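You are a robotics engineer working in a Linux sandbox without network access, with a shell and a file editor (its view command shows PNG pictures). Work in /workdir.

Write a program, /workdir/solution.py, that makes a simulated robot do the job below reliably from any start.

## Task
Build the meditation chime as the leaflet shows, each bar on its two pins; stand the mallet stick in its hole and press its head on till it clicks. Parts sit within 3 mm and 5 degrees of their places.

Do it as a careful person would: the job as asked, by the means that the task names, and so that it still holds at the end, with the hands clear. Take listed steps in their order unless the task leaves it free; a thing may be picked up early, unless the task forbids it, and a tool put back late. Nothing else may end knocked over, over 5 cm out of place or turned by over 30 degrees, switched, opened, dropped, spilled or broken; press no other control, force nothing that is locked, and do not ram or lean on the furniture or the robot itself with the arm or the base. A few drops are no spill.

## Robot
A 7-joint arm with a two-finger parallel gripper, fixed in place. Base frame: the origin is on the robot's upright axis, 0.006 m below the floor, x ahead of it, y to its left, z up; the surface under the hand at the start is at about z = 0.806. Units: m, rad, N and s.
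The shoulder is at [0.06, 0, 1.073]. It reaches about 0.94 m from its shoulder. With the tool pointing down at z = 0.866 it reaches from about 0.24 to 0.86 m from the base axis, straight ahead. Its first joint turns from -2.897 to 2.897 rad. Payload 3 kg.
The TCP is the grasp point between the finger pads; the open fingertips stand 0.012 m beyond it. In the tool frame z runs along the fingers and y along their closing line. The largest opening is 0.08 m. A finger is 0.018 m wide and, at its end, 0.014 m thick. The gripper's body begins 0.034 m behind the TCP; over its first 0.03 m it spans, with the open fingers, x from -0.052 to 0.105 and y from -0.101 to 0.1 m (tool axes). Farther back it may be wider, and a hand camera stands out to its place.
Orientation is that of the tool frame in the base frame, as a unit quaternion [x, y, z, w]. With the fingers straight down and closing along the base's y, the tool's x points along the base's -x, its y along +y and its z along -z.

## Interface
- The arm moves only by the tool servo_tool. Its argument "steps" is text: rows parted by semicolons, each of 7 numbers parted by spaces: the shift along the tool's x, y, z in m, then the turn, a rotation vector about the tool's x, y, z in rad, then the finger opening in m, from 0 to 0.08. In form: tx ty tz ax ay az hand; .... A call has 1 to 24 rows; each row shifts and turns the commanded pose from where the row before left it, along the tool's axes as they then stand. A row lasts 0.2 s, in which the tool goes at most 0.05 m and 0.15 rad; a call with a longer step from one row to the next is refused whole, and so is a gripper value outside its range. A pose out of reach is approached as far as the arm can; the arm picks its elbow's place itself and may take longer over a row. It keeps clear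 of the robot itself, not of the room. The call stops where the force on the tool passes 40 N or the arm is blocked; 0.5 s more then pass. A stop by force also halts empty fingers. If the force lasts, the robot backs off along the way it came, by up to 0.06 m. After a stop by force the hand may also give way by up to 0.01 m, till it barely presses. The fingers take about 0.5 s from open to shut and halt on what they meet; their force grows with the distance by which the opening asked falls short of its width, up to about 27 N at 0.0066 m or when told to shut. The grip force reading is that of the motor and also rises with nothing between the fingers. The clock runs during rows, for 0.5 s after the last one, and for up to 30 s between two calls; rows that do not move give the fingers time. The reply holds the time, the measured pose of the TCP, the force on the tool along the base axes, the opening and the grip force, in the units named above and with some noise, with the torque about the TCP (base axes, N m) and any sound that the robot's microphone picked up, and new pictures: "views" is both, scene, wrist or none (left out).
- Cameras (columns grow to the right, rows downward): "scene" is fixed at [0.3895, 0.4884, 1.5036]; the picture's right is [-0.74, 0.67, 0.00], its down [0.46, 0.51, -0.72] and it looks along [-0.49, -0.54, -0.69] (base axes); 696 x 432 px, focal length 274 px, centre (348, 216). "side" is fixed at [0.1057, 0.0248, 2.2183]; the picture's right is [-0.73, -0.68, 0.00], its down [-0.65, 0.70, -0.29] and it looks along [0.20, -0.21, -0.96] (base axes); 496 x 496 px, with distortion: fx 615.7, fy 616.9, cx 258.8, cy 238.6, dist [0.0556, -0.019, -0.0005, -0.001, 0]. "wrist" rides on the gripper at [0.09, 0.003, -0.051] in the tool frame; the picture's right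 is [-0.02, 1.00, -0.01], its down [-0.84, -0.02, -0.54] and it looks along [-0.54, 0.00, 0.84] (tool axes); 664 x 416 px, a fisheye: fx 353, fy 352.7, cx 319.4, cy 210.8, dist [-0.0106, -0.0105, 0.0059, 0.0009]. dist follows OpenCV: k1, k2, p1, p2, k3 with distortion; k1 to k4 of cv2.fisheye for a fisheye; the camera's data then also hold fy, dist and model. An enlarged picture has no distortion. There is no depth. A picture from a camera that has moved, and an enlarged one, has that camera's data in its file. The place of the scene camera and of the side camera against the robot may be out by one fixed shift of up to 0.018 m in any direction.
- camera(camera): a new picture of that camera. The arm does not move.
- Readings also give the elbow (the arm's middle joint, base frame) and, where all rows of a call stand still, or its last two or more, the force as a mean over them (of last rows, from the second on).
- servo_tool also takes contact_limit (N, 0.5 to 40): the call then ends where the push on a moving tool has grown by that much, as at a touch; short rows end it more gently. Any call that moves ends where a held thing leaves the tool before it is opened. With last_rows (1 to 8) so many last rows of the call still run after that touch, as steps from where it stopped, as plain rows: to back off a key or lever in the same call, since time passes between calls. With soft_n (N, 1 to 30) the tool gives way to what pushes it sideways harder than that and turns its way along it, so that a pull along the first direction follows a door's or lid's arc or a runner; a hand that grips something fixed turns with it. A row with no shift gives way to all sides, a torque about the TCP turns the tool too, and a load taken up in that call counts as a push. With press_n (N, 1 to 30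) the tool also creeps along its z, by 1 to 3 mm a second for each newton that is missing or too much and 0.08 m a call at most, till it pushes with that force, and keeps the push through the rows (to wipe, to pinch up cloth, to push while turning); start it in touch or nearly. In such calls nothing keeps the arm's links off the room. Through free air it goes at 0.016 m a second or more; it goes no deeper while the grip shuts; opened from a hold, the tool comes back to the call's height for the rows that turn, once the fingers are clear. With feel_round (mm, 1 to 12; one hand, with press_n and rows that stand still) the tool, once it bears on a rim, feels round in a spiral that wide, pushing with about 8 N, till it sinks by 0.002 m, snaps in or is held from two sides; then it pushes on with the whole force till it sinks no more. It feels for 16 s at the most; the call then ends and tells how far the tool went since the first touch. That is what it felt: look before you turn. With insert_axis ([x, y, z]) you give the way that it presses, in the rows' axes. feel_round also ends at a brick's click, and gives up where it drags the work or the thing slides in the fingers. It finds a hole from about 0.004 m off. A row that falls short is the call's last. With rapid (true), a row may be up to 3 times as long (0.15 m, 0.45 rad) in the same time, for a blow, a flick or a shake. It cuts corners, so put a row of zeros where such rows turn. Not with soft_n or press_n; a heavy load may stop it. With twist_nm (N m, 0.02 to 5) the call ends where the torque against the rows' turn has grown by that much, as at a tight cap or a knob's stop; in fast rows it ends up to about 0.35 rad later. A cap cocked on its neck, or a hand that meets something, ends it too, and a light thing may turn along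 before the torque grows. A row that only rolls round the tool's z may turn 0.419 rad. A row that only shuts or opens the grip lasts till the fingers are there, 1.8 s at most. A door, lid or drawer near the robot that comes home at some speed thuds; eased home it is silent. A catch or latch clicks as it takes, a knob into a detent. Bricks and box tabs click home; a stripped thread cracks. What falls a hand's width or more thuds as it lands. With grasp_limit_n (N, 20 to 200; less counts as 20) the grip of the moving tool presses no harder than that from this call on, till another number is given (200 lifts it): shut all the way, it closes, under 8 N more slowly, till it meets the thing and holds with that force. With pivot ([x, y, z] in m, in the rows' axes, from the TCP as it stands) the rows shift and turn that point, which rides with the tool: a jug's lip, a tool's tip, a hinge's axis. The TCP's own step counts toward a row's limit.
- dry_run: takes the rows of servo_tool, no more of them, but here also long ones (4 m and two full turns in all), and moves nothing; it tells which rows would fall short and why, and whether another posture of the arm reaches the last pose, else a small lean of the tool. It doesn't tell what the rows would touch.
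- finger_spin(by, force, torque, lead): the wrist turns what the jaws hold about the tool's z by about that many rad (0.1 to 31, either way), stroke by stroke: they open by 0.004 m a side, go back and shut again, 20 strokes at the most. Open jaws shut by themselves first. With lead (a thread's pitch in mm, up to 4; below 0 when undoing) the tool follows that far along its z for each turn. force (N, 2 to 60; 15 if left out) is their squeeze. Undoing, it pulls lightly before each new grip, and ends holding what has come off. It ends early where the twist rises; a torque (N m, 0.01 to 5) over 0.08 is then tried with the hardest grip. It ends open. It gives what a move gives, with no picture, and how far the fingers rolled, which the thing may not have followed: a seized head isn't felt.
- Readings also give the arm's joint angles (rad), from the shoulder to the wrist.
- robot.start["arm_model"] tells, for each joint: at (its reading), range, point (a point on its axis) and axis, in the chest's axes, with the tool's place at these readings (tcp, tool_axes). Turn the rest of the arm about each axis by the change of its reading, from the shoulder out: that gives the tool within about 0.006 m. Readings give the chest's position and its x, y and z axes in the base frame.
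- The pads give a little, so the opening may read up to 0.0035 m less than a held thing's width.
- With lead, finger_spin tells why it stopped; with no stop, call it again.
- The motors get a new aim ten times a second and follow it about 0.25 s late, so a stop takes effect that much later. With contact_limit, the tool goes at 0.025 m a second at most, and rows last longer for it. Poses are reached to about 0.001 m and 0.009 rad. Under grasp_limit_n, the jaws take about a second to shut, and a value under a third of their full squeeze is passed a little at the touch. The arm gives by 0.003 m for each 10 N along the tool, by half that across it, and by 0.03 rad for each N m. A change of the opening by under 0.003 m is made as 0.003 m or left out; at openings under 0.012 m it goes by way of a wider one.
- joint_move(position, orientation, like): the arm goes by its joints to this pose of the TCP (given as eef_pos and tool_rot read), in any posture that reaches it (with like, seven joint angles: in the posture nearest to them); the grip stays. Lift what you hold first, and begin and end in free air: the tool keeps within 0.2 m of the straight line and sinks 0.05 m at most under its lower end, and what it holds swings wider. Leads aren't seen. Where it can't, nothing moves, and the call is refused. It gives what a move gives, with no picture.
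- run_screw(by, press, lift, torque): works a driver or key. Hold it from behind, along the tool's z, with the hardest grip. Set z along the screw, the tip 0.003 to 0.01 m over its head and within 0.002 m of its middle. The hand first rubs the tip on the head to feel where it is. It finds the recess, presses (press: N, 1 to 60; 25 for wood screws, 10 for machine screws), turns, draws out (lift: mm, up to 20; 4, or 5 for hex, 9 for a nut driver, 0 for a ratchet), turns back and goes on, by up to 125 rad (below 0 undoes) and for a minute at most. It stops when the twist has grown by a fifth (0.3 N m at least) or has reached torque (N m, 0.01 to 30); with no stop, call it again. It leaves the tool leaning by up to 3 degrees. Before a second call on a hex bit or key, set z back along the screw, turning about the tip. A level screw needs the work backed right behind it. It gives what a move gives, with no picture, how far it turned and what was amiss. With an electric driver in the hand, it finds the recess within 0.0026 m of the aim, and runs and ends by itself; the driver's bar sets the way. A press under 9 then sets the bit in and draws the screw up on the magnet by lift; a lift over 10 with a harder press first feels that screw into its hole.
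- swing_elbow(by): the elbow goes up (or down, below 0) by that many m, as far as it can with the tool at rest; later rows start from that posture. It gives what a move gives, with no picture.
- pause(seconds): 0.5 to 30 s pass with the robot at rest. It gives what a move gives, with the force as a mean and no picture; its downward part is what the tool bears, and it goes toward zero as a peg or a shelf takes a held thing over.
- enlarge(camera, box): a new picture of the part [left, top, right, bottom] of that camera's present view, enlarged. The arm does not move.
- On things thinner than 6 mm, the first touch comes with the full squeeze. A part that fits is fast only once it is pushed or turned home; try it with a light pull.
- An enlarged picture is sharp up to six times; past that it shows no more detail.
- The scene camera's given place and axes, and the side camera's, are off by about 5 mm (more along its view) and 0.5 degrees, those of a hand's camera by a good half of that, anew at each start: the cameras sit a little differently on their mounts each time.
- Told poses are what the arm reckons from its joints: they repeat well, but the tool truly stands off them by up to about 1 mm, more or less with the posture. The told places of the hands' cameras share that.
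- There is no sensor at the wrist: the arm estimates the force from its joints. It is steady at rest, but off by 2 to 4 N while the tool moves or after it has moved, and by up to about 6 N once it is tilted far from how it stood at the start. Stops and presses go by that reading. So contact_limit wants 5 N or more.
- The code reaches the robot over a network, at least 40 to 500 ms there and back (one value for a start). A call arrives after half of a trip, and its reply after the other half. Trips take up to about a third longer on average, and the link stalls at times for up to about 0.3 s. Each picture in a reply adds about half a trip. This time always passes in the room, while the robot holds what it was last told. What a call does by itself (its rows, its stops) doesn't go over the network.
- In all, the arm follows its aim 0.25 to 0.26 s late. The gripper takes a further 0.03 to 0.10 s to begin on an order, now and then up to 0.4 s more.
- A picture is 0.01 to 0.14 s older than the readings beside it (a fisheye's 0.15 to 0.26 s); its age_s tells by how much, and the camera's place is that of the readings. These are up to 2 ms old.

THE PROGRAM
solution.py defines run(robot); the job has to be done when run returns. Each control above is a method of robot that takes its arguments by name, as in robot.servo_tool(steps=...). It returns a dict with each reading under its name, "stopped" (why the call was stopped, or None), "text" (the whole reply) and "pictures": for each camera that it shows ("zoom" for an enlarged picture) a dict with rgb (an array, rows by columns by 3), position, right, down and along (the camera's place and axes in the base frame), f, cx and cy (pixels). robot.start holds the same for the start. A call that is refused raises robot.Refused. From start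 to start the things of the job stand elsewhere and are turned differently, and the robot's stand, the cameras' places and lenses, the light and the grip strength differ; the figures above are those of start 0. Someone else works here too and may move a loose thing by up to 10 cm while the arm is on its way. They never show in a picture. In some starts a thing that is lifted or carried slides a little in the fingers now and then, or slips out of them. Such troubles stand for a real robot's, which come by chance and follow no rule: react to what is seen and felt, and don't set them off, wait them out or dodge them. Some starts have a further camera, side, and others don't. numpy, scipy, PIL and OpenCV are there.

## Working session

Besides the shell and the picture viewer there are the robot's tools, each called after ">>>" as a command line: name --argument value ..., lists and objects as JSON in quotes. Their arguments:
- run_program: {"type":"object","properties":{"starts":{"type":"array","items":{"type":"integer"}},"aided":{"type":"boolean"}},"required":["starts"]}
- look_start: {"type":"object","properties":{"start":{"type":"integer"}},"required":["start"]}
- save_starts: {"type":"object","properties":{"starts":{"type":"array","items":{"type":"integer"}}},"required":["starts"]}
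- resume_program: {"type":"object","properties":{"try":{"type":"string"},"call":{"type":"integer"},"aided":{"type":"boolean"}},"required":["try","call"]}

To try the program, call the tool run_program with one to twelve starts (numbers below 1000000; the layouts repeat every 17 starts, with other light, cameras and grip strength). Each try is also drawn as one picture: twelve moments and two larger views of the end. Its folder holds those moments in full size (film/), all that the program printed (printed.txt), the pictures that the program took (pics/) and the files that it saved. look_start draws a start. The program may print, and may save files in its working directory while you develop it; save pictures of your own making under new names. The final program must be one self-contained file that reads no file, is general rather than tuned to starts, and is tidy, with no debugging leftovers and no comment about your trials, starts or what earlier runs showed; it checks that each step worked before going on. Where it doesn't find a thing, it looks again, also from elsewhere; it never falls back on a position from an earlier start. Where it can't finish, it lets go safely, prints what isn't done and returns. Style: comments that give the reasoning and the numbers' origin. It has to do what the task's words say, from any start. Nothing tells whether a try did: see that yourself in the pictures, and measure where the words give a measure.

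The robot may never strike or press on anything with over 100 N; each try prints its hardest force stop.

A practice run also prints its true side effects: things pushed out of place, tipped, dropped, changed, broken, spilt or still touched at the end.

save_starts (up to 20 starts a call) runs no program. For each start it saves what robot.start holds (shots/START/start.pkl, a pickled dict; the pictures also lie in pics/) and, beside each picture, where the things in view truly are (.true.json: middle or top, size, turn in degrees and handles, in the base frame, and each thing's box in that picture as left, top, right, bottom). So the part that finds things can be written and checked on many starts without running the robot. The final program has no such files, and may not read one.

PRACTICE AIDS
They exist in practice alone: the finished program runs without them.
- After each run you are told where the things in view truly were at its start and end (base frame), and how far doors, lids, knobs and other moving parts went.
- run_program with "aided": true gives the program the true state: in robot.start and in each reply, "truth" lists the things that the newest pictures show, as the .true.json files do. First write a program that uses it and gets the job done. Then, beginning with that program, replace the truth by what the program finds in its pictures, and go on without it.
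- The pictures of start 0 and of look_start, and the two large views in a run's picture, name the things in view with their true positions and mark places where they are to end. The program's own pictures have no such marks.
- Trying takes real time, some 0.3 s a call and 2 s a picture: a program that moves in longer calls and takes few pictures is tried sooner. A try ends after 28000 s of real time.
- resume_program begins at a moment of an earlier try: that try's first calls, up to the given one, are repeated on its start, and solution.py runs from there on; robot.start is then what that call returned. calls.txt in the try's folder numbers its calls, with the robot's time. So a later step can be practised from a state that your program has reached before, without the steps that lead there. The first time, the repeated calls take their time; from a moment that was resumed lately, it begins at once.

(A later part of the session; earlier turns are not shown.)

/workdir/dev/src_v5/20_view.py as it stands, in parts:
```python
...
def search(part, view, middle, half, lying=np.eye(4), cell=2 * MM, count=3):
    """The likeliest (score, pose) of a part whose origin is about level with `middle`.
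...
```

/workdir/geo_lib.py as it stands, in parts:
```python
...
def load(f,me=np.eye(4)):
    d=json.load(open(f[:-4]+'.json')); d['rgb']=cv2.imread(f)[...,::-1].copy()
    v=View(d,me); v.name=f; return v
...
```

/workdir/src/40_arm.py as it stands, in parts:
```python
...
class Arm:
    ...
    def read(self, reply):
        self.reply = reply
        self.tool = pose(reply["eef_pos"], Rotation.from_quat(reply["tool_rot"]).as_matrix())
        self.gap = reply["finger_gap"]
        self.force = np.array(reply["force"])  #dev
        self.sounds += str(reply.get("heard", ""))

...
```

```bash
cd /workdir && cat src/00_head.py src/10_geometry.py src/15_parts.py src/40_arm.py
```

```text
"""Build the meditation chime: two bridges, eight bars, the mallet stick and its head.

Everything is measured with the hand camera. Each part is a small model of convex
solids. It is found by its outline on the bench and then fitted to the edges in the
pictures: where it lies, once more in the fingers, and again on its seat. Views of the
base from several sides first give the kit's size and the error of the camera's mount.
"""
import collections
import contextlib
import copy
import functools
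import heapq
import itertools

import cv2
import numpy as np
from scipy import fft
from scipy.optimize import least_squares
from scipy.spatial import ConvexHull, cKDTree
from scipy.spatial.transform import Rotation

MM = 0.001
UP = np.array([0.0, 0.0, 1.0])

# From the robot's description.
WIDE = 0.08            # largest opening
MAX_ROWS = 24          # rows in one servo_tool call
FINGERTIP = 0.012      # fingertips beyond the TCP
TOUCH = 8              # N that count as a touch; the force reading errs by up to 4 N
LIGHT = 5              # N, the lightest push that this reading can keep up
FIRM = 36              # N for a push fit of 25 N, with friction and the reading's error
CREEP = 0.0015         # m a row toward a touch; at twice that, hard things already meet with 40 N
BENCH_GUESS = 0.80     # only where the first search looks; the true height is measured


# ---------------------------------------------------------------------------
# Poses (4 x 4 matrices)
# ---------------------------------------------------------------------------

def unit(v):
    return v / np.maximum(np.linalg.norm(v, axis=-1, keepdims=True), 1e-12)


def wrap(angle):
    return (angle + np.pi) % (2 * np.pi) - np.pi


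def both_ways(*sizes):
    return [0] + [sign * size for size in sizes for sign in (1, -1)]


def pose(shift=(0, 0, 0), turn=(0, 0, 0)):
    """A pose from its origin and a rotation vector or matrix."""
    result = np.eye(4)
    turn = np.asarray(turn, float)
    result[:3, :3] = turn if turn.ndim == 2 else cv2.Rodrigues(turn)[0]
    result[:3, 3] = shift
    return result


def pointing(shift, way):
    """A pose whose z is tipped the shortest way from straight up to that way."""
    return pose(shift, unit(np.cross(UP, way)) * np.arccos(np.clip(way[2], -1, 1)))


def spins(count):
    return [pose(turn=(0, 0, angle)) for angle in np.linspace(0, 2 * np.pi, count, endpoint=False)]


def inverse(frame):
    return pose(-frame[:3, 3] @ frame[:3, :3], frame[:3, :3].T)


def carry(frame, points):
    """Points given in a frame, expressed in that frame's parent."""
    return np.asarray(points) @ frame[:3, :3].T + frame[:3, 3]


def difference(start, end):
    """Shift and rotation vector from one pose to another, in the first one's axes."""
    step = inverse(start) @ end
    return np.r_[step[:3, 3], Rotation.from_matrix(step[:3, :3]).as_rotvec()]


def heading(v):
    return np.arctan2(v[1], v[0])


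def raised(frame, height):
    return pose(UP * height) @ frame


def levelled(frame, height):
    return pose((*frame[:2, 3], height), (0, 0, heading(frame[:3, 0])))


# ---------------------------------------------------------------------------
# Models. Lengths are in mm, measured in enlarged pictures of the kit and scaled to a
# pin pitch of 34 mm. All parts of a kit share one size factor, found anew in each run.
# ---------------------------------------------------------------------------

PITCH = 34.0
FIRST_PIN = -132.3                          # along the base, from its middle
DOWELS = ((-115.3, 41.4), (88.7, 29.8))     # one bridge's pair; the other's is mirrored
STICK_HOLE, HOLE_DEPTH = 144.6, 24.3
BASE_HEIGHT, DOWEL_HEIGHT = 36.0, 12.4
BRIDGE_HEIGHT, FELT_HEIGHT, PIN_HEIGHT = 17.7, 2.0, 16.2
BAR_THICKNESS = 7.9
STICK_LENGTH, SHAFT_RADIUS, SLEEVE_LENGTH, SLEEVE_RADIUS = 149.7, 4.03, 54.3, 5.5
HEAD_RADIUS, HEAD_FLAT = 14.0, 10.3         # the flat with the socket, below the centre
FLAT_RADIUS, SOCKET_RADIUS, SOCKET_DEPTH = 9.5, 4.2, 13.0
BOARD_HEIGHT, RAIL_HEIGHT = 8.0, 17.0       # what the loose parts lie on, over the bench

# The leaflet's order, longest bar first. A paint is a hue, its play (both in degrees)
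# and a least saturation; it only guides the search, the length tells the bars apart.
BAR_PAINTS = {"red": (2, 16, 0.4), "orange": (27, 12, 0.62), "yellow": (52, 12, 0.6),
              "green": (120, 35, 0.3), "teal": (182, 24, 0.3), "blue": (228, 22, 0.35),
              "purple": (283, 28, 0.3), "white": "white"}
HEAD_PAINT = (338, 34, 0.25)


class Part:
    """A rigid thing: convex solids, and flat outlines (marks) that face along its z."""

    def __init__(self, name, solids, marks=(), paint=None, turns=2):
        self.name, self.paint = name, paint
        self.turns = turns      # in how many turns about its z it looks alike; 0: in all
        self.drawing = ([np.vstack(solid) for solid in solids], [np.array(m, float) for m in marks])
        self.tint = np.eye(3)   # how contrasts in red, green and blue count for its edges
        self.core = (1, 1, 1)   # takes a point of a round part's skin to its axis or centre
        self.hem = -np.inf      # the outline below this height isn't used
        self.pose = None
        self.resize(1.0)

    def resize(self, size):
        self.solids, self.marks = ([p * size * MM for p in shapes] for shapes in self.drawing)
        self.planes = [np.unique(ConvexHull(s).equations.round(7), axis=0) for s in self.solids]
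        self.corners = np.vstack(self.solids)
        body = self.solids[0] if self.turns else self.corners
        self.centre, self.extent = (body.min(axis=0) + body.max(axis=0)) / 2, np.ptp(body, axis=0)

    @property
    def place(self):
        return self.pose[:3, 3]

    @property
    def middle(self):
        return carry(self.pose, self.centre)

    @property
    def top(self):
        """The point over its middle that is level with the highest edge there."""
        return self.middle + UP * (abs(self.pose[2, 1:3]) @ self.extent[1:] / 2)

    @property
    def bottom(self):
        return carry(self.pose, self.corners)[:, 2].min()

    def turned(self, turn):
        """Its pose after a turn about its middle."""
        return self.pose @ pose(self.centre, turn) @ pose(-self.centre)

    def distance(self, points, at=None):
        """How far the points are outside the part at least, here or at another pose; negative inside."""
        local = carry(inverse(self.pose if at is None else at), points)
        result = np.maximum(local - self.corners.max(axis=0), self.corners.min(axis=0) - local).max(axis=1)
        near = result < 25 * MM
        result[near] = np.min([(local[near] @ p[:, :3].T + p[:, 3]).max(axis=1) for p in self.planes], axis=0)
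        return result

    def hides(self, points, eye):
        """Which of the points lie behind the part, seen from the eye."""
        points, eye = carry(inverse(self.pose), points), carry(inverse(self.pose), eye)
        rays = unit(points - eye)
        hidden = np.zeros(len(points), bool)
        for solid, planes in zip(self.solids, self.planes):
            middle = solid.mean(axis=0)
            passes = np.linalg.norm(np.cross(rays, middle - eye), axis=1)
            near = np.flatnonzero(passes < np.linalg.norm(solid - middle, axis=1).max())
            # Shrunk by 0.05 mm, a solid doesn't hide its own outline.
            outside = points[near] @ planes[:, :3].T + planes[:, 3] + 0.05 * MM
            slope = (eye - points[near]) @ planes[:, :3].T + 1e-15
            crossing = -outside / slope
            enters = np.where(slope < 0, crossing, 0).max(axis=1, initial=0)
            hidden[near] |= enters < np.where(slope > 0, crossing, 1).min(axis=1, initial=1)
        return hidden

    def outline(self, eye):
        """Points and tangents along the silhouettes and marks, and each point's shape number."""
        eye = carry(inverse(self.pose), eye)
        loops = [mark for mark in self.marks if eye[2] > mark[0, 2]]
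        for solid in self.solids:
            sight = unit(solid.mean(axis=0) - eye)
            across = np.linalg.svd(sight[None])[2][1]
            across = np.array([across, np.cross(sight, across)])
            flat = (solid - eye) @ across.T / ((solid - eye) @ sight)[:, None]
            loops.append(solid[cv2.convexHull(np.float32(flat * 1000), returnPoints=False).ravel()])
        points, tangents, shapes = [], [], []
        for number, loop in enumerate(loops):
            sides = np.roll(loop, -1, axis=0) - loop
            lengths = np.linalg.norm(np.cross(sides, unit(loop - eye)), axis=1)
            ends = np.cumsum(lengths)
            # The limits keep a small hole from being outvoted by a long edge.
            count = int(np.clip(ends[-1] / (1.2 * MM), 24, 140))
            along = (np.arange(count) + 0.5) * ends[-1] / count
            side = np.searchsorted(ends, along)
            points.append(loop[side] + sides[side] * (1 - (ends[side] - along) / lengths[side])[:, None])
            tangents.append(unit(sides[side]))
            shapes.append(np.full(count, number))
        return (carry(self.pose, np.vstack(points)), np.vstack(tangents) @ self.pose[:3, :3].T,
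                np.concatenate(shapes))

    def skin(self):
        """Points over the part's surface, some 3 mm apart, for clearance checks."""
        points = []
        for solid in self.solids:
            if len(solid) == 8:
                low, high = solid.min(axis=0), solid.max(axis=0)
                grid = np.stack(np.meshgrid(*(np.linspace(a, b, int((b - a) / (3 * MM)) + 2)
                                              for a, b in zip(low, high))), -1).reshape(-1, 3)
                points.append(grid[np.any((grid == low) | (grid == high), axis=1)])
            else:
                rings = solid[::2].reshape(-1, 12, 3)
                for lower, upper in zip(rings, rings[1:]):
                    points.extend(np.linspace(lower, upper, int((upper - lower)[0, 2] / (3 * MM)) + 2))
        return carry(self.pose, np.vstack(points))


def ring(x, y, z, radius, count=24):
    angles = np.linspace(0, 2 * np.pi, count, endpoint=False)
    return np.column_stack([x + radius * np.cos(angles), y + radius * np.sin(angles), np.full(count, z)])


def rod(x, y, *levels):
    """A round solid from (height, radius) pairs."""
    return [ring(x, y, z, radius) for z, radius in levels]


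def plate(x0, x1, y0, y1, z):
    return np.array([(x0, y0, z), (x1, y0, z), (x1, y1, z), (x0, y1, z)], float)


def block(length, width, height):
    """Top and bottom of a box whose top's middle is the origin."""
    return [plate(-length / 2, length / 2, -width / 2, width / 2, z) for z in (0, -height)]


def make_base():
    body = block(329, 123.1, 34)
    dowels = [rod(x, side * y, (0, 3), (5, 3), (10.6, 3), (DOWEL_HEIGHT, 1.95))
              for x, y in DOWELS for side in (-1, 1)]
    black_wedge = [(-133.5, -20, 0), (106.8, -8, 0), (106.8, 8, 0), (-133.5, 20, 0)]
    return Part("base", [body] + dowels, [black_wedge, ring(STICK_HOLE, 0, 0, 5.95)], turns=1)


def make_bridge():
    body = block(271.6, 18.05, BRIDGE_HEIGHT)
    # A bridge runs 3.3 degrees askew on the base, so its own pitch is a little longer.
    pitch = PITCH * 1.0016
    pins = (np.arange(8) - 3.5) * pitch
    solids = [body] + [rod(x, 0, (0, 6.8), (FELT_HEIGHT, 6.8)) for x in pins]
    solids += [rod(x, 0, (FELT_HEIGHT, 1.9), (8, 1.9), (14.7, 1.9), (PIN_HEIGHT, 0.95)) for x in pins]
    return Part("bridge", solids, [ring(side * 3 * pitch, 0, 0, 3.47) for side in (-1, 1)])


def make_bar(number, colour):
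    length = 153.4 - 6.97 * number
    # The holes are at the nodes of the bar's first mode, 0.224 of its length from the ends.
    holes = [ring(side * 0.2765 * length, 0, 0, 3.03) for side in (-1, 1)]
    return Part(colour + " bar", [block(length, 20, BAR_THICKNESS)], holes, BAR_PAINTS[colour])


def make_stick():
    """The origin is the middle of the top end."""
    foot, joint = -STICK_LENGTH, SLEEVE_LENGTH - STICK_LENGTH
    shaft = rod(0, 0, (joint, SHAFT_RADIUS), (joint / 2, SHAFT_RADIUS), (-1.9, SHAFT_RADIUS), (0, 2.85))
    sleeve = rod(0, 0, (foot, 4), (foot + 2, SLEEVE_RADIUS), (joint - 5, SLEEVE_RADIUS), (joint, SHAFT_RADIUS))
    stick = Part("stick", [shaft, sleeve], turns=0)
    stick.core = (0, 0, 1)
    stick.tint = 1.5 * np.eye(3)            # the shaft hardly stands out from the bench
    stick.hem = (30 - STICK_LENGTH) * MM    # the foot is in its holder, or black on the dark base
    return stick


def make_head():
    """The origin is the ball's centre."""
    latitudes = np.linspace(-np.arcsin(HEAD_FLAT / HEAD_RADIUS), 1.5, 14)
    levels = zip(HEAD_RADIUS * np.sin(latitudes), HEAD_RADIUS * np.cos(latitudes))
    head = Part("head", [rod(0, 0, *levels)], paint=HEAD_PAINT, turns=0)
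    head.core = (0, 0, 0)
    # The ball is as bright as the wood and ringed by its shadow: only its pinkness outlines it.
    pink = unit(np.array([1.0, -2.0, 1.0]))
    head.tint = 0.3 * np.eye(3) + 2 * np.outer(pink, pink)
    return head


def make_hand(opening, tool, fingers=True, body=True):
    """The gripper in the tool frame, from the description and from pictures of it."""
    solids = []
    for side in (-1, 1) * fingers:
        def level(half_width, inner, outer, z):
            pad = opening / 2 / MM
            return plate(-half_width, half_width, side * (pad + inner), side * (pad + outer), z)
        solids += [[level(9, 0, 14.3, 12), level(9, 0, 14.3, -6)],
                   [level(10, 8, 15.5, -6), level(11, 11, 26, -23), level(11, 11, 26, -34)]]
    if body:
        solids += [[plate(-20, 20, -101, 101, -34), plate(-29, 29, -103, 103, -108)],
                   [plate(-53, -25, -50, 50, -46), plate(-53, -25, -50, 50, -84)],
                   [plate(76, 110, -17, 17, -48), plate(25, 110, -17, 17, -98)],
                   [plate(-48, 48, -90, 90, -108), plate(-70, 70, -90, 90, -260)]]
    hand = Part("hand", solids)
    hand.pose = tool
    return hand


def make_forearm():
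    """From the wrist toward the elbow; it bulges to the arm's left."""
    return Part("forearm", [[plate(-half, half, -58, 130, z) for half, z in ((22, -52), (52, -22), (60, 300))]])


# ---------------------------------------------------------------------------
# The arm and its camera
# ---------------------------------------------------------------------------

def tool_pose(position, yaw, pitch=0.0):
    """Fingers down, the camera looking toward yaw; a positive pitch steepens its view."""
    return pose(position, (0, 0, yaw)) @ pose(turn=(0, np.pi + pitch, 0))


def backed(tool, distance):
    return tool @ pose((0, 0, -distance))


class Arm:
    """Turns poses in the base frame into the relative rows of servo_tool."""

    def __init__(self, robot):
        self.robot = robot
        self.sounds = ""
        self.read(robot.start)
        self.aim = self.tool
        self.opening = WIDE
        model = robot.start["arm_model"]
        self.shoulder, elbow, wrist = np.add(robot.start["chest position"], model["point"])[[1, 3, 5]]
        self.wrist, self.forearm = carry(inverse(self.tool), wrist), make_forearm()
        self.length = np.linalg.norm(elbow - self.shoulder) + np.linalg.norm(wrist - elbow)
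        # The stated reach ends 7 mm short of the straight arm; as much again is the margin.
        self.reach = self.length - 14 * MM
        # With the fingers down, the last joint reads the arm's bearing less the tool's yaw.
        # A lean adds to that reading, so 0.25 rad are kept in hand at both ends.
        self.mid_twist = -np.mean(model["range"][6])
        self.most_twist = np.ptp(model["range"][6]) / 2 - 0.25

    def read(self, reply):
        self.reply = reply
        self.tool = pose(reply["eef_pos"], Rotation.from_quat(reply["tool_rot"]).as_matrix())
        self.gap = reply["finger_gap"]
        self.force = np.array(reply["force"])  #dev
        self.sounds += str(reply.get("heard", ""))

    def bearing(self, point):
        return heading(point - self.shoulder)

    def to_polar(self, tool):
        """Radius, bearing, height, yaw from the wrist's mid-range, and lean off straight down."""
        place = tool[:3, 3]
        axis = np.cross(-UP, tool[:3, 2])
        lean = unit(axis) * np.arctan2(np.linalg.norm(axis), -tool[2, 2])
        yaw = heading(pose(turn=-lean)[:3, :3] @ -tool[:3, 0])
        twist = wrap(yaw - self.bearing(place) - self.mid_twist)
        return np.r_[np.linalg.norm((place - self.shoulder)[:2]), self.bearing(place), place[2], twist, lean]

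    def from_polar(self, polar):
        radius, bearing, height, twist = polar[:4]
        place = np.r_[self.shoulder[:2] + radius * np.array([np.cos(bearing), np.sin(bearing)]), height]
        return pose(place, polar[4:]) @ tool_pose((0, 0, 0), twist + bearing + self.mid_twist)

    def span(self, tool):
        """The distance from the shoulder to the wrist at a pose."""
        shoulder = carry(inverse(tool), self.shoulder)
        return np.hypot(np.linalg.norm(shoulder[:2]) - np.linalg.norm(self.wrist[:2]), shoulder[2] - self.wrist[2])

    def spare_reach(self, tool):
        """How far the arm is from straight, or from folded, at a pose; below 0 if it can't take that pose."""
        radius, _, _, twist = self.to_polar(tool)[:4]
        if radius < 0.2 or abs(twist) > self.most_twist:
            return -1.0
        span = self.span(tool)
        # With the elbow at its stop, the wrist is 0.2 m from the shoulder.
        return min(self.reach - span, span - 0.21)

    def forearm_room(self, tool, points):
        """How far the forearm stays from the points at a tool pose, less 15 mm for a leaning elbow."""
        wrist = hub = carry(tool, self.wrist * UP)
        for _ in range(2):
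            back = self.shoulder - wrist
            rise = np.sqrt(max(self.length ** 2 - back @ back, 0)) / 2
            elbow = wrist + back / 2 + rise * unit(UP - back * back[2] / (back @ back))
            # The wrist sits off the tool's axis toward the upper arm, even with hand and forearm in line.
            left = unit(np.cross(tool[:3, 2], (elbow + 2 * self.shoulder) / 3 - hub))
            wrist = hub + np.cross(left, tool[:3, 2]) * np.linalg.norm(self.wrist[:2])
        along = unit(elbow - wrist)
        at = pose(wrist, np.column_stack([np.cross(left, along), left, along]))
        return self.forearm.distance(points, at).min(initial=1) - 15 * MM

    def drawn_in(self, tool):
        """The pose, brought toward the robot if it is too far out."""
        polar = self.to_polar(tool)
        polar[0] -= np.clip(1.2 * (self.span(tool) - self.reach), 0, 0.1)
        return self.from_polar(polar)

    def between(self, start, end, step, turn):
        """Poses on the way round the robot, turning by the side that the last joint allows."""
        first, last = self.to_polar(start), self.to_polar(end)
        change = last - first
        length = np.linalg.norm(change[:3] * (1, max(first[0], last[0]), 1))
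        angle = abs(change[1] + change[3]) + np.linalg.norm(change[4:])
        count = int(max(length / step, angle / turn)) + 1
        return [self.from_polar(polar) for polar in np.linspace(first, last, count + 1)[1:]]

    def rows(self, path):
        steps = [difference(a, b) for a, b in zip([self.aim] + path, path)]
        return ";".join(" ".join(f"{x:.6f}" for x in (*step, self.opening)) for step in steps)

    def move(self, *targets, step=0.045, **options):
        """Go through the poses; False if the arm was stopped or fell short."""
        path = [self.aim]
        for target in targets:
            # A still row lets the arm, which follows 0.25 s late, catch up at each corner.
            path += self.between(path[-1], target, step, 0.14) + [target]
        for first in range(1, len(path), MAX_ROWS):
            chunk = path[first:first + MAX_ROWS]
            self.read(self.robot.servo_tool(steps=self.rows(chunk), **options))
            if self.reply["stopped"] or "out of reach" in self.reply["text"]:
                note("move ended", str(self.reply["stopped"])[:70], difference(chunk[-1], self.tool) * 1000, self.force)  #dev
                self.aim = self.got_to([self.aim] + chunk)
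                return False
            self.aim = chunk[-1]
        return True

    def got_to(self, path):
        """The arm's aim after a stop: as far along the path as the tool got, unless it left the path."""
        if "is now the measured one" in self.reply["text"]:
            return self.tool
        poses = [at for a, b in zip(path, path[1:]) for at in (a, *self.between(a, b, 0.3 * MM, 0.004))]
        gaps = [np.linalg.norm((at - self.tool) * (0.1, 0.1, 0.1, 1)) for at in poses]
        return poses[np.argmin(gaps)] if min(gaps) < 3 * MM else self.tool

    def correct_aim(self):
        """In free air poses are reached to 1 mm and 0.009 rad; beyond that the reckoned aim has drifted."""
        target, error = self.aim, difference(self.aim, self.tool)
        if np.linalg.norm(error[:3]) > 1.8 * MM or np.linalg.norm(error[3:]) > 0.012:
            note("off aim", error * 1000)  #dev
            self.aim = self.tool
            self.move(target)

    def settle(self, target):
        """Reach a nearby pose to about half of the motors' step; False if something is in the way.

        The aim keeps the correction, so a straight move from it stays on the line.
        """
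        aim = target
        for _ in range(5):
            if not self.move(aim, step=0.005, contact_limit=TOUCH):
                return False
            shift = target[:3, 3] - self.tool[:3, 3]
            turn = self.tool[:3, :3] @ difference(self.tool, target)[3:]
            shift, turn = shift * (abs(shift) > 0.55 * MM), turn * (abs(turn) > 0.0052)
            if not shift.any() and not turn.any():
                break
            aim = pose(self.aim[:3, 3] + np.clip(0.8 * shift, -MM, MM), 0.8 * turn) @ pose(turn=self.aim[:3, :3])
        note("settled", _, difference(target, self.tool) * 1000)  #dev
        return True

    def press(self, force, way=UP):
        """Push for 2 s along a way in the tool's axes; the aim creeps on with it.

        The arm gives like a spring, by 0.3 mm for each N. That makes what is asked beyond
        the 30 N of press_n, and is why a firm push is eased off before anything else is done.
        """
        before, still = self.tool, dict(steps=self.rows([self.aim] * 10), insert_axis=way.tolist())
        self.read(self.robot.servo_tool(press_n=min(force, 30), **still))
        if force > 30:
            self.read(self.robot.servo_tool(steps=self.rows([self.aim @ pose(way * (force - 30) * 0.3 * MM)] * 6)))
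            note("firm", self.force)  #dev
        if force > TOUCH:
            self.read(self.robot.servo_tool(press_n=LIGHT, **still))
        self.aim = pose((self.tool - before)[:3, 3]) @ self.aim

    def shift(self, by, **options):
        return self.move(pose(by) @ self.aim, **options)

    def grip(self, opening):
        self.opening = float(np.clip(opening, 0, WIDE))
        self.read(self.robot.servo_tool(steps=self.rows([self.aim] * 3)))

    def raise_elbow(self):
        """The elbow creeps sideways over many moves; upright it stays away from the room."""
        bearing = self.bearing(self.tool[:3, 3])
        if abs((self.reply["elbow"] - self.shoulder) @ (-np.sin(bearing), np.cos(bearing), 0)) > 0.05:
            self.read(self.robot.swing_elbow(by=0.3))

    def unwind(self):
        """Passing upright, the upper arm can leave joints 1 and 3 half a turn round, near their ends.

        They are turned back high up, where the upper arm is upright again and the tool stays put meanwhile.
        """
        if abs(self.reply["joint angles"][2]) < 1.7:
            return
        _, bearing, height, twist = self.to_polar(self.aim)[:4]
        above = self.from_polar(np.r_[0.55, bearing, self.shoulder[2] + 0.17, twist, 0, 0, 0])
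        if self.move(self.drawn_in(raised(self.aim, above[2, 3] - height)), above):
            like = [bearing, 0, 0, self.reply["joint angles"][3], 0, self.reply["joint angles"][5], -twist - self.mid_twist]
            turn = Rotation.from_matrix(above[:3, :3]).as_quat()
            self.read(self.robot.joint_move(position=above[:3, 3].tolist(), orientation=turn.tolist(), like=like))
            note("unwound", np.array(self.reply["joint angles"]))  #dev


class Camera:
    """The hand camera."""

    def __init__(self, arm):
        self.arm = arm
        self.lens = arm.robot.start["pictures"]["wrist"]
        self.size = np.array(np.shape(self.lens["rgb"])[1::-1])
        self.mount = inverse(arm.tool) @ told_pose(self.lens)
        self.mount_error = np.eye(4)

    def enlarge(self, box):
        reply = self.arm.robot.enlarge(camera="wrist", box=[int(edge) for edge in box])
        return View(reply["pictures"]["zoom"], self.mount_error, make_hand(self.arm.gap, self.arm.tool))

    def wide_view(self):
        return self.enlarge((0, 0, *self.size))

    def view(self, point=None, share=1.0):
        """A square round a point, or round the middle; its side is a share of the picture's height."""
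        side, middle = int(self.size[1] * share), self.size / 2
        if point is not None:
            ray = unit(carry(inverse(self.arm.tool @ self.mount), point))
            middle = unit(ray[:2]) * np.arccos(ray[2]) * self.lens["f"] + (self.lens["cx"], self.lens["cy"])
        corner = np.int32(np.clip(middle - side / 2, 0, self.size - side))
        return self.enlarge((*corner, *(corner + side)))

    def stance(self, point, height, yaw, pitch):
        """The tool pose from which the camera, that high above a point, looks at it."""
        tool = tool_pose((0, 0, 0), yaw, pitch)
        camera = tool @ self.mount
        return pose(point - carry(camera, (0, 0, -height / camera[2, 2]))) @ tool
```

```bash
cd /workdir && cat src/60_grasp.py; cat dev/hook.py; cat dev/mk.py; cat P T S
```

```text
# ---------------------------------------------------------------------------
# Choosing a grasp. Costs are in points: 1 is about 4 mm off a bar's middle or 2 degrees
# of lean, 12 is a likely touch. The grasps of a part come cheapest first.
# ---------------------------------------------------------------------------

Grasp = collections.namedtuple("Grasp", "cost hold width opening")  # hold: the tool in the part's frame
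Slide = collections.namedtuple("Slide", "touch way")                # the tool on the part, and its shift
HOPELESS = 60       # the cost of being some 3 mm inside something
MOST_LEAN = 1.15    # rad; with the hand leaning farther, the wrist's joints come near their ends


def closeness(gap, wanted):
    return 12 * (max(0, 1 - gap / wanted) + max(0, -gap))


def by_fingertips(tip, yaw, pitch=0.0):
    """The tool pose with the middle between the fingertips at a point."""
    return backed(tool_pose(tip, yaw, pitch), FINGERTIP)


def fingertips(opening, thickness=14.3):
    """The outer corners of the fingertips in the tool frame."""
    return plate(-9, 9, -opening / 2 / MM - thickness, opening / 2 / MM + thickness, 12) * MM


def withdrawn(tool, height):
    """The way out of a grasp: along the fingers for the first 2 cm, then straight up."""
    return raised(backed(tool, min(height, 0.02) / max(-tool[2, 2], 0.65)), max(height - 0.02, 0))


def off_the_floor(hold, opening, part, floor=None):
    """The hold, raised till the fingertips just clear what the part lies on."""
    lowest = carry(part.pose @ hold, fingertips(opening))[:, 2].min()
    return pose(part.pose[2, :3] * max(0, (floor or part.bottom) + 0.7 * MM - lowest)) @ hold


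def is_placeable(part, hold):
    """Whether a part can be seated as it is held; gripped low, too little of the stick shows to tell its tilt."""
    square = abs(hold[1, 1]) > np.cos(0.25) if part.turns else hold[2, 3] > -60 * MM
    return square and -hold[2, 2] > np.cos(MOST_LEAN)


def beam_grasps(part, depth):
    """Across a bar or a bridge, best at the middle, where its weight doesn't turn it."""
    slope = np.arctan2(part.pose[2, 1], part.pose[2, 2])
    quarters = round(slope / (np.pi / 2))
    length, width, height = part.extent[[0, 2, 1] if quarters % 2 else [0, 1, 2]]
    body = pose(part.centre, (-quarters * np.pi / 2, 0, 0))
    # The pads turn a part square only from a small roll; one that leans is also tried level.
    rolls = np.array([0, 1, -1, 2, -2]) * min(height / width, 1) / 6.5
    level = quarters * np.pi / 2 - slope
    rolls = np.r_[rolls, level + rolls[:3]] if abs(level) > rolls.max() else rolls
    # The spare opening, and how far off the middle: a finger may have to pass close to one side.
    plays = ((14, 0), (8, 0), (5, 0), (10, 3), (10, -3), (10, 4), (10, -4))
    options = itertools.product(both_ways(0.125, 0.25, 0.4), (0, np.pi), both_ways(0.15, 0.3, 0.5, 0.75), rolls, plays)
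    costed = [(abs(along) * length / MM / 4 + 30 * abs(pitch) + 45 * abs(roll) + 12 / (play / 2 - abs(aside)),
               along, yaw, pitch, roll, play, aside) for along, yaw, pitch, roll, (play, aside) in options]
    for cost, along, yaw, pitch, roll, play, aside in sorted(costed):
        opening = width + play * MM + abs(roll) * depth
        tip = (along * length, aside * MM, height / 2 - depth - abs(roll) * width / 2)
        hold = off_the_floor(body @ pose(turn=(roll, 0, 0)) @ by_fingertips(tip, yaw, pitch), opening, part)
        bite = height / 2 - carry(inverse(body) @ hold, fingertips(width, 0))[:, 2]
        if min(bite[:2].max(), bite[2:].max()) > depth / 2:
            yield Grasp(cost, hold, width, opening)


def point_grasps(part, point, width, yaws, plays, floor=None):
    """With a point of the part where the pads' grooves cross, 8 mm from their tips.

    The hand stays nearly level along its closing line and leans by 0.9 rad at most.
    """
    options = itertools.product(yaws, np.arange(-31, 32) * 0.1, plays)
    costed = [(30 * abs(pitch) + 8 / (play / 2 - abs(aside)) + abs(aside) / 2, yaw, pitch, play, aside)
              for yaw, pitch, (play, aside) in options]
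    for cost, yaw, pitch, play, aside in sorted(costed):
        hold = by_fingertips(point, yaw, pitch) @ pose((0, aside * MM, 8 * MM))
        _, across, down = part.pose[2, :3] @ hold[:3, :3]
        if abs(across) < 0.15 and -down > np.cos(0.91):
            yield Grasp(cost, off_the_floor(hold, width + play * MM, part, floor), width, width + play * MM)


def round_about(part, count):
    """Yaws in a round part's frame, beginning with the one that is level however the part is tipped."""
    return heading(part.pose[2, :2]) + np.linspace(0, 2 * np.pi, count, endpoint=False)


def stick_grasps(stick, mm):
    """Best by the top end, which then shows above the pads and still ends 20 mm short of the palm."""
    grasps, plays = [], ((30, 0), (12, 0), (12, 4), (12, -4))
    for down, radius in ((18, SHAFT_RADIUS), (45, SHAFT_RADIUS), (75, SHAFT_RADIUS), (120, SLEEVE_RADIUS)):
        point = -UP * down * MM
        # Lying, it offers so little to hold that the tips are aimed 2 mm too low, to be stopped by touch.
        floor = carry(stick.pose, point)[2] - (radius + 2 + 12 * abs(stick.pose[2, 2])) * MM
        for grasp in point_grasps(stick, point, 2 * radius * mm, round_about(stick, 12), plays, floor):
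            # Outside the pads' groove it creeps round. If it has to be laid down and taken anew, any angle will do.
            cost = grasp.cost + 8 * (-grasp.hold[2, 2] < 0.999) if is_placeable(stick, grasp.hold) else 53
            grasps.append(grasp._replace(cost=cost + down / 10))
    return sorted(grasps, key=lambda grasp: grasp.cost)


def or_else(grasps, surcharge, makeshifts):
    makeshifts = (grasp._replace(cost=grasp.cost + surcharge) for grasp in makeshifts)
    return heapq.merge(grasps, makeshifts, key=lambda grasp: grasp.cost)


def bridge_grasps(bridge, mm):
    """The two middle pins offer a hold in a narrow gap, and only about their line can the hand right a bridge."""
    by_pins = point_grasps(bridge, UP * 14 * mm, (PITCH + 3.8) * mm, (np.pi / 2, -np.pi / 2), [(10, 0)])
    deep, shallow = beam_grasps(bridge, 15 * mm), beam_grasps(bridge, 9 * mm)
    if bridge.pose[2, 2] > 0.7:
        return or_else(or_else(deep, 25, shallow), HOPELESS, by_pins)
    return or_else(by_pins, HOPELESS, shallow)


def head_grasps(head, mm):
    """Across the socket's axis. In a tight corner the hand stands off centre, and the nearer finger slides it over."""
    def across(ball, plays):
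        return point_grasps(ball, (0, 0, 0), 2 * HEAD_RADIUS * mm, round_about(ball, 48), plays, head.bottom)

    close = [(16, 0)] + [(8 + 2 * abs(aside), aside) for aside in both_ways(2, 4)]
    grasps = or_else(across(head, close), 30, across(head, [(28, 10), (28, -10), (48, 20), (48, -20)]))
    if head.pose[2, 2] > 0.99:
        return grasps
    # A tipped head that can't be righted where it lies is first moved as it is.
    upright = copy.copy(head)
    upright.pose = pose(head.place)
    turn = inverse(head.pose) @ upright.pose
    as_it_is = (grasp._replace(hold=turn @ grasp.hold) for grasp in across(upright, close))
    return or_else(grasps, HOPELESS + 30 * np.arccos(turn[2, 2]), as_it_is)


class Planner:
    """Weighs tool poses by the room for the hand there and by the arm's reach."""

    def __init__(self, bench, part):
        self.bench, self.arm, self.part = bench, bench.arm, part
        self.skins = np.vstack([bench.boards] + [other.skin() for other in bench.others(part)])
        self.own_skin = carry(inverse(part.pose), part.skin())
        self.coarse = np.vstack([self.skins, bench.clutter])[::5]
        self.body = make_hand(0, None, fingers=False)
        self.fingers = functools.lru_cache(None)(lambda opening: make_hand(opening, None, body=False))

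    def strain(self, tool):
        """The cost of a nearly straight arm, which is inexact, of a far turn, and of a pose like a blocked one."""
        spare = self.arm.spare_reach(tool)
        turn = self.arm.to_polar(tool)[3] - self.arm.to_polar(self.arm.aim)[3]
        return np.inf if spare < 0 else max(0, 30 - spare / MM) / 2 + abs(turn) / 4 + 12 * self.bench.snagged(tool)

    def cost(self, tool, opening, limit=np.inf):
        """The strain, and the cost of coming close to things on the way in; counted only up to a limit."""
        cost = self.strain(tool)
        # The bench is known to 2 mm, but unmapped things up to 25 mm high may lie on it.
        lowest = carry(tool, self.body.corners)[:, 2].min()
        cost += np.maximum(0, np.array([25, 2]) - (lowest - self.bench.level) / MM) @ (0.4, 10)
        if cost >= limit:
            return cost
        apart = abs(self.skins[:, 0] - tool[0, 3]), abs(self.skins[:, 1] - tool[1, 3])
        tall = self.skins[(np.maximum(*apart) < 0.17) & (self.skins[:, 2] > lowest - 0.01)]
        close, clutter = self.skins[np.maximum(*apart) < 0.06], self.bench.clutter
        # Modelled parts are known to 1 or 2 mm. The clutter's points scatter by 5 mm, so several
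        # have to agree, and they leave out blank patches, so they count double.
        for piece, points, wanted in ((self.fingers(opening), close, 2), (self.body, tall, 6),
                                      (self.body, clutter, 24), (self.fingers(opening), clutter, 10)):
            if cost < limit and len(points):
                gaps = np.min([piece.distance(points, withdrawn(tool, up)) for up in (0, 0.02, 0.06)], axis=0)
                gap = (np.sort(gaps)[:8].mean() if points is clutter else gaps.min()) / MM
                cost += closeness(gap, wanted) * (2 if points is clutter else 1)
        return cost if cost >= limit else cost + closeness(self.arm.forearm_room(tool, self.coarse) / MM, 15)

    def rubbing(self, at):
        """The cost of the part itself running into things at a pose."""
        return 4 * max(0, -self.part.distance(np.vstack([self.skins, self.bench.clutter]), at).min() / MM)

    def best_grasp(self, at, grasps, least):
        best = None
        for grasp in itertools.takewhile(lambda grasp: grasp.cost < least, grasps):
            tool = at @ grasp.hold
            cost = grasp.cost + self.cost(tool, grasp.opening, least - grasp.cost)
            if cost < least:
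                cost += closeness(self.body.distance(self.own_skin, grasp.hold).min() / MM, 3)
                # The last look before the grasp shouldn't be barred by the chime.
                eye = (withdrawn(tool, 0.03) @ self.bench.camera.mount)[:3, 3]
                cost += 6 * any(other.hides(carry(at, [self.part.centre]), eye)[0] for other in self.bench.built)
            if cost < least:
                least, best = cost, grasp
        return least, best

    def best_slide(self, way, least):
        """How to set the shut fingertips on the part to draw it along that way."""
        part, best = self.part, None
        steps = [pose(way * share) for share in np.linspace(0, 1, int(np.linalg.norm(way) / 0.03) + 2)]
        rubbing = max(self.rubbing(step @ part.pose) for step in steps) - self.rubbing(part.pose)
        # Turned a quarter, the tips wouldn't fit between a bridge's pins.
        yaws = np.arange(0, 6, np.pi / 2 if part in self.bench.bars else np.pi) + heading(part.pose[:3, 0])
        for pitch, aside, yaw in itertools.product(both_ways(0.3), both_ways(4), yaws):
            touch = by_fingertips(part.top + part.pose[:3, 1] * (1, 1, 0) * aside * MM, yaw, pitch)
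            cost = rubbing + 20 * abs(pitch) + abs(aside) / 4
            if cost < least and cost + self.cost(touch, 0, least - cost) < least:
                cost += max(self.cost(step @ touch, 0, least - cost) for step in steps)
                if cost < least:
                    least, best = cost, Slide(touch, way)
        return least, best

    def plan(self, grasps):
        """The cheapest grasp, and the slide that has to make room for it first, if any."""
        part, slide = self.part, None
        grasps, spares = itertools.tee(grasps)
        least, best = self.best_grasp(part.pose, grasps, np.inf)
        # A ball would roll, the stick fall, and a part with a peg through it take the base along.
        slides = part.turns and self.rubbing(part.pose) < 10
        plain = [grasp for grasp in itertools.takewhile(lambda grasp: grasp.cost < min(least, 30), spares)
                 if np.isclose(grasp.opening - grasp.width, 14 * MM)]
        shifts = itertools.product(both_ways(25, 50, 75, 100, 130), both_ways(6, 10, 15, 25, 40))
        for effort, along, aside in sorted((6 + abs(along) / 6 + abs(aside) / 4, along, aside) for along, aside in shifts)[1:]:
            way = carry(pose(turn=(0, 0, heading(part.pose[:3, 0]))), (along * MM, aside * MM, 0))
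            # The bench ends not far in front of the base.
            if slides and effort < least and way @ self.bench.behind() > -30 * MM:
                cost, grasp = self.best_grasp(pose(way) @ part.pose, plain, least - effort)
                extra, found = self.best_slide(way, least - effort - cost) if grasp else (0, None)
                if found:
                    least, best, slide = effort + cost + extra, grasp, found
        if best is None:
            raise Setback(f"the {part.name} is out of reach")
        note("plan", least, best.cost, best.hold[:3, 3] * 1000, best.hold[:3, 2] * 57.3, self.arm.to_polar(part.pose @ best.hold)[3] * 57.3, best.opening * 1000, *(("DRAG", slide.way @ part.pose[:3, :3] * 1000) if slide else ()))  #dev
        return best, slide



# ---- dev hook ----
import pickle, time, traceback, os
_LOG=[]; _CALLS=[]; _TRUTH={}; _STATE={'n':0,'pic':0,'t':0}
def _fmt(x):
    if isinstance(x,(float,np.floating)): return f'{x:.2f}'
    if isinstance(x,np.ndarray): return '['+' '.join(f'{v:.1f}' for v in x.ravel())+']'
    return str(x)
def note(*a):
    _LOG.append(f"c{_STATE['n']} p{_STATE['pic']} t{_STATE['t']:.0f} "+' '.join(_fmt(x) for x in a))
def truth_error(part):
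    T=_STATE.get('truth_all')
    if not T: return ''
    key={'bridge':'pin bridge','stick':'mallet stick','head':'mallet head','base':'chime base'}.get(part.name,'chime bar')
    c=carry(part.pose,(part.corners.min(0)+part.corners.max(0))/2)
    L=[c-t['centre'] for t in T if t['name']==key and 'centre' in t]
    return 'truth err '+_fmt(min(L,key=np.linalg.norm)*1000) if L else ''
class _Spy:
    def __init__(s,robot): s.r=robot; s.start=robot.start; s.Refused=robot.Refused; _STATE['truth_all']=list(robot.start.get('truth',[]))
    def __getattr__(s,name):
        def call(**kw):
            try: r=getattr(s.r,name)(**kw)
            except s.Refused as e:
                note('REFUSED',name,e); _CALLS.append((name,kw,str(e))); raise
            _STATE['n']+=1; _STATE['t']=r.get('time',_STATE['t'])
            if r.get('pictures'): _STATE['pic']+=1
            if r.get('truth'): _STATE['truth_all']=(list(r['truth'])+_STATE['truth_all'])[:400]
            q=dict(r); q['pictures']={k:{a:b for a,b in v.items() if a!='rgb'} for k,v in (r.get('pictures') or {}).items()}
            _CALLS.append((name,kw,q))
            extra={k:v for k,v in r.items() if k not in ('stopped','text','time','eef_pos','tool_rot','force','moment','finger_gap','finger_force','joint angles','elbow','chest position','chest axes','pictures','truth','taken') and 'mean' not in k and 'joints allow' not in k and 'times;' not in k and 'stopped in' not in k and 'stops so' not in k}
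            if (extra and name!='swing_elbow') or (r.get('stopped') and 'as was asked' not in r['stopped']): note('  >',name,r.get('stopped'),extra,r.get('force'),r.get('finger_gap'))
            return r
        return call
_run=run
def run(robot):
    t0=time.process_time()
    try: _run(_Spy(robot))
    except Exception:
        note(traceback.format_exc()); print(traceback.format_exc()[-120:])
    note('cpu',time.process_time()-t0)
    if not os.environ.get('REPLAY'):
        open('log.txt','w').write('\n'.join(_LOG)+'\n')
        st=dict(robot.start); st['pictures']={k:v for k,v in st['pictures'].items() if k=='wrist'}
        pickle.dump((st,_CALLS),open('calls.pkl','wb'))
"""mk.py RUN PART [x_file...] : build solution.py that resumes RUN where PART (stick|head|red|bridge) begins; prints the call"""
import sys,os,pickle,base64,zlib,re,subprocess
import numpy as np
run,part=sys.argv[1:3]; os.chdir('/workdir'); subprocess.run('./build.sh',stdout=subprocess.DEVNULL)
d=pickle.load(open(f'v/q_{run}.pkl','rb')); st,_=pickle.load(open(f'runs/{run}/calls.pkl','rb')); st['pictures']['wrist']['rgb']=np.zeros((416,664,3),np.uint8)
blob=base64.b64encode(zlib.compress(pickle.dumps((d,st)))).decode()
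n={'bridge':0,'red':2,'white':9,'stick':10,'head':11}[part]
s=f'''
import base64,zlib
_D,_ST=pickle.loads(zlib.decompress(base64.b64decode("{blob}")))
_init=Job.__init__
def _ji(self,robot):
    now=robot.start; robot.start=_ST; _init(self,robot)
    self.arm.read(robot.servo_tool(steps="0 0 0 0 0 0 0.08")); self.arm.aim=self.arm.tool
def _sv(j):
    d=_D; j.resize(d['mm']/MM); j.level=d['level']; j.clutter=d['clutter']; j.boards=d['boards']; j.camera.mount_error=d['mount_error']
    for p,q in zip(j.parts,d['poses']): p.pose=q
    j.bridges.sort(key=lambda b: np.linalg.norm(b.place-j.base.place))
    for p in [*j.bridges,*j.bars,j.stick][:{n}]:
        j.homes[p]=levelled(p.pose,p.bottom); p.pose=j.seat(p); j.built.append(p)
Job.__init__=_ji; Job.survey=_sv
'''
open('solution.py','a').write(s+''.join(open('dev/'+f).read() if f.endswith('.py') else f+'\n' for f in sys.argv[3:]))
print('call',re.search(r'c(\d+) \S+ \S+ ===== '+part,open(f'runs/{run}/log.txt').read())[1])
#!/bin/bash
# P run from to : log lines by picture number
awk -v a=$2 -v b=$3 '/^c[0-9]+ p/{n=substr($2,2)+0; if(n>=a&&n<=b)print}' /workdir/runs/$1/log.txt | grep -v -E "settled|None {.stops so far" | cut -d' ' -f2,4- | sed 's/ truth err / T/; s/stopped in row/row/; s/the force on the tool changed by as much as was ask[ed]*/touch/' | cut -c1-${W:-135}
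#!/bin/bash
# T runprefix: only the parts that didn't go plainly
for d in runs/$1_*; do ./S $(basename $d) | grep -vE '^p[0-9]+ \w+: g[0-9]+ L( P[0-9.]+)* =[0-2]\.[0-9]$' | sed -E 's/( L){4,}/ L+/g; s/\.00//g' | cut -c1-${2:-400}; done
#!/usr/bin/env python3
# S run... : one line per part
import sys,re
for r in sys.argv[1:]:
    out='#'+r
    for l in open(f'/workdir/runs/{r}/log.txt'):
        w=l.split()
        if len(w)<4 or not re.match(r'c\d+$',w[0]): continue
        p,m=w[1],' '.join(w[3:])
        if m.startswith('====='): out+=f'\n{p} {w[4]}:'
        elif m.startswith('SETBACK'): out+=f' !{p}:'+re.sub(r"the |out of fingers|something is in|where it was",'',m[8:].replace('the ',''))[:26].strip()
        elif m.startswith('spotted') and ':' in out: out+=f' {w[4][:3]}'+('?' if 'False' in m else '+')
        elif m.startswith('touch T') or m.startswith('touch F'): out+=f' slide{p}'
        elif m.startswith('plan'): plan=float(w[4])
        elif m.startswith('gripped'): out+=f' g{plan:.0f}'
        elif m.startswith('lowered'): out+=' L'
        elif m.startswith('lay down'): out+=f' lay{p}'
        elif m.startswith('socket') and float(w[4])>6: out+=f' sock{w[4][:-3]}/{w[5][:-3]}'
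        elif m.startswith('head press'): out+=f' P{w[5]}'
        elif m.startswith('on seat'):
            v=[float(x) for x in re.search(r'\[(.*)\]',m)[1].split()]; out+=f' ={sum(x*x for x in v)**.5:.1f}'
        elif m.startswith('>') and 'snap' not in m and 'left the tool' not in m: out+=f' >{p}:'+re.sub(r'servo_tool|stopped in row \d+:|the |None','',m[2:]).strip()[:42]
        elif re.match('FAILED|REFUSED|Traceback',m): out+=f' {p} '+m[:80]
    print(out)
```

```bash
cd /workdir && cat > dev/pr.py <<'E'
import sys,pickle,re,numpy as np
from scipy.spatial.transform import Rotation as R
np.set_printoptions(precision=1,suppress=True,linewidth=200)
for run in sys.argv[1:]:
    st,C=pickle.load(open(f'runs/{run}/calls.pkl','rb'))
    log=open(f'runs/{run}/log.txt').read()
    n0=int(re.search(r'c(\d+) \S+ \S+ ===== head',log)[1])
    idx=[i for i in range(n0,len(C)) if 'press_n' in C[i][1]]
    a=idx[0]; b=a
    while b+1<len(C) and any('press_n' in C[k][1] for k in range(b+1,min(b+5,len(C)))): b+=1
    p0=np.array(C[a-1][2]['eef_pos']) if 'eef_pos' in C[a-1][2] else np.array(C[a][2]['eef_pos'])
    print('#',run,'axis',np.array(C[a][1]['insert_axis'])*10)
    for i in range(a-1,b+2):
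        n,kw,r=C[i]
        if 'eef_pos' not in r: continue
        print(i,kw.get('press_n'),(np.array(r['eef_pos'])-p0)*1000,np.array(r['force']),np.array(r['moment'])*100,round(r['finger_gap']*1000,1),r['finger_force'],r.get('heard',''),(r['stopped'] or '')[:30])
E
python3 dev/pr.py 036_start209 036_start215 023_start30 036_start208 036_start213; grep -A22 "===== head" runs/036_start215/log.txt | tail -1; awk '/===== head/{f=1} f' runs/036_start215/log.txt | grep -E "in hand|head press|is on|lowered" | head -24 | cut -c1-140
```

```text
# 036_start209 axis [-6.4  0.   7.7]
654 None [0. 0. 0.] [ 0.9 -1.7  1.1] [6. 8. 3.] 26.4 32.3  stopped in row 11: the force o
655 12 [-0.1  0.5 -0.6] [ 0.8 -1.8 11.2] [12. 14.  6.] 26.4 31.7  
656 5 [ 0.1  0.  -0.3] [ 1.2 -1.3  4.7] [13. 18.  6.] 26.4 32.3  
657 20 [ 0.2  0.3 -1.3] [ 1.8 -1.9 19.9] [15. 22.  8.] 26.4 32.2  
658 5 [ 0.   0.4 -1. ] [ 2.  -1.4  4.8] [ 6. 26.  3.] 26.4 32.5  
659 30 [-0.3  0.5 -4.9] [ 0.9 -1.7 30.1] [  8.  14. -16.] 26.4 32.3  
660 5 [-0.6  0.1 -3.4] [ 1.9 -0.3  5.1] [ -3.  35. -13.] 26.4 31.9  
661 30 [ 0.2  0.9 -4.8] [ 2.  -0.7 29.2] [-11.  17. -11.] 26.4 32.6  
662 None [ 0.   1.3 -5.2] [ 2.2 -0.8 32.6] [-10.  16.  -7.] 26.4 32.2  
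663 5 [-0.3  0.5 -4.1] [ 1.6 -0.4  5.4] [ 3. 33. -8.] 26.4 32.6  
# 036_start215 axis [3.9 0.  9.2]
340 None [0. 0. 0.] [0.5 1.  1.4] [-21.  -9.  -1.] 26.5 24.1  stopped in row 11: the force o
341 12 [ 0.1  0.  -0.8] [-0.4  1.1 12.1] [-18. -12.  -2.] 26.5 24.4  
342 5 [-0.7  0.4 -0.8] [-1.2 -0.2  5.2] [-10. -16.   1.] 26.5 23.8  
343 20 [ 1.3  0.2 -2.1] [-0.4  0.9 19.7] [-12. -11.  -6.] 26.3 24.5  
344 5 [-0.5 -0.4 -2.1] [-0.4  0.4  4.9] [-23. -19.  -7.] 26.3 23.3  
345 30 [ 3.   0.  -5.1] [-0.4  1.2 29.6] [-20. -35.  -7.] 26.0 23.9  
346 5 [-0.2 -0.6 -3.4] [-0.6  1.   5.3] [-19. -16. -23.] 26.0 23.8  
347 30 [ 1.7 -0.3 -6. ] [-0.7  1.3 28.4] [ -7. -27. -19.] 26.5 24.0  
348 None [  0.2   0.  -13.7] [-1.4  1.6 17.1] [  0. -17. -17.] 26.8 23.9  
349 5 [ -0.1  -0.5 -13.3] [-0.1  0.6  4.8] [ 6. -3. -7.] 26.8 23.6  
# 023_start30 axis [-0.2  0.1 10. ]
455 None [0. 0. 0.] [-1.1 -1.4  0.6] [  3. -16.   5.] 27.9 29.3  stopped in row 10: the force o
456 12 [ 1.3  0.8 -1.6] [-1.5 -1.  12.9] [ -9. -22.   8.] 27.9 29.1  
457 5 [ 0.3  0.4 -1.5] [-1.5 -1.1  5.1] [ -8. -24.  10.] 27.9 29.5  
458 20 [ 1.8  0.5 -2.6] [-1.4 -1.8 19.8] [  4. -23.  20.] 27.9 29.1  
459 5 [-0.3  0.4 -2.2] [ 0.2 -1.3  3.1] [-4. -1. 13.] 27.9 28.8  
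460 30 [ 4.   0.5 -4. ] [ 0.3 -2.4 29.2] [ 1. -9.  9.] 27.9 27.7  
461 5 [ 0.   0.6 -2.9] [ 1.2 -2.3  5. ] [4. 3. 2.] 27.9 28.7  
462 30 [ 3.5  0.7 -3.7] [-0.5 -1.7 29.5] [ -9. -19.  -6.] 27.9 28.8  
463 5 [ 0.1  1.  -3. ] [ 0.6 -2.6  5.7] [19. -5. -5.] 27.9 28.8  
# 036_start208 axis [-0.   0.1 10. ]
357 None [0. 0. 0.] [1.1 1.2 0.3] [-17.   7.   2.] 26.5 24.2  stopped in row 10: the force o
358 12 [ 1.1 -0.1 -0.8] [ 0.3  1.4 10.2] [-25.   9.   9.] 26.5 23.8  
359 5 [ 0.   0.3 -0.7] [0.  2.1 3.9] [-18.  -5.  14.] 26.5 23.6  
360 20 [ 1.7 -0.7 -7. ] [ 1.1 -0.3 19.9] [ 8. -3.  3.] 26.9 24.3 snap 
361 5 [ 0.7  0.4 -6.7] [ 0.9 -0.1  5.1] [ 5. -7.  3.] 26.9 23.8  
362 None [-1.3 -0.1 -6.9] [ 0.5 -0.4  5.5] [  6. -17.  -3.] 26.9 24.0  
# 036_start213 axis [-0.1 -0.  10. ]
436 None [0. 0. 0.] [ 0.  -2.3 -0.4] [25.  0.  4.] 25.2 28.4  stopped in row 10: the force o
437 12 [ 1.2  0.6 -1.8] [ 0.  -3.1 12.5] [43. 11. -1.] 25.2 28.4  
438 5 [ 0.3  0.2 -1.4] [-0.7 -2.9  4.4] [33. -4.  1.] 25.2 27.8  
439 20 [ 1.6 -0.3 -6.6] [-1.4 -2.8 19.2] [ 20. -17.  13.] 25.2 28.2 snap 
440 5 [ 0.5  0.1 -6.4] [-1.5 -2.8  6.1] [ 27. -27.   3.] 25.2 27.9  
441 None [-1.2  0.7 -6.3] [-1.1 -2.5  5.7] [ 26. -25.   0.] 25.2 27.8  
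c335 p98 t557 chime 0.92 [-0.2 0.5 -0.7 3.4 -1.7 -1.4] 
c335 p98 t557 in hand [0.3 0.0 4.4] [-391.1 -2.1 -920.4]
c337 p99 t560 in hand [0.3 0.1 4.4] [-391.1 -2.1 -920.4]
c341 p99 t566 lowered [0.3 0.5 8.6] [0.5 1.0 1.4]
c343 p99 t571 head press 12 [-0.5 0.3 7.8] [-1.2 -0.2 5.2] 
c343 p99 t571 is on? [-0.5 0.3 7.8] 0.00 0.00
c345 p99 t577 head press 20 [0.2 -0.2 6.5] [-0.4 0.4 4.9] 
c345 p99 t577 is on? [0.2 -0.2 6.5] 0.00 0.00
c347 p99 t582 head press 30 [0.5 -0.1 5.2] [-0.6 1.0 5.3] 
c347 p99 t582 is on? [0.5 -0.1 5.2] 0.00 0.00
c350 p99 t589 head press 36 [0.5 0.1 -4.7] [-0.1 0.6 4.8] 
c350 p99 t589 is on? [0.5 0.1 -4.7] 0.00 0.00
c351 p100 t589 in hand [-2.6 0.2 -7.3] [-151.2 -2.1 -988.5]
c351 p100 t589 is on? [1.7 -1.4 5.8] 0.00 0.00
```

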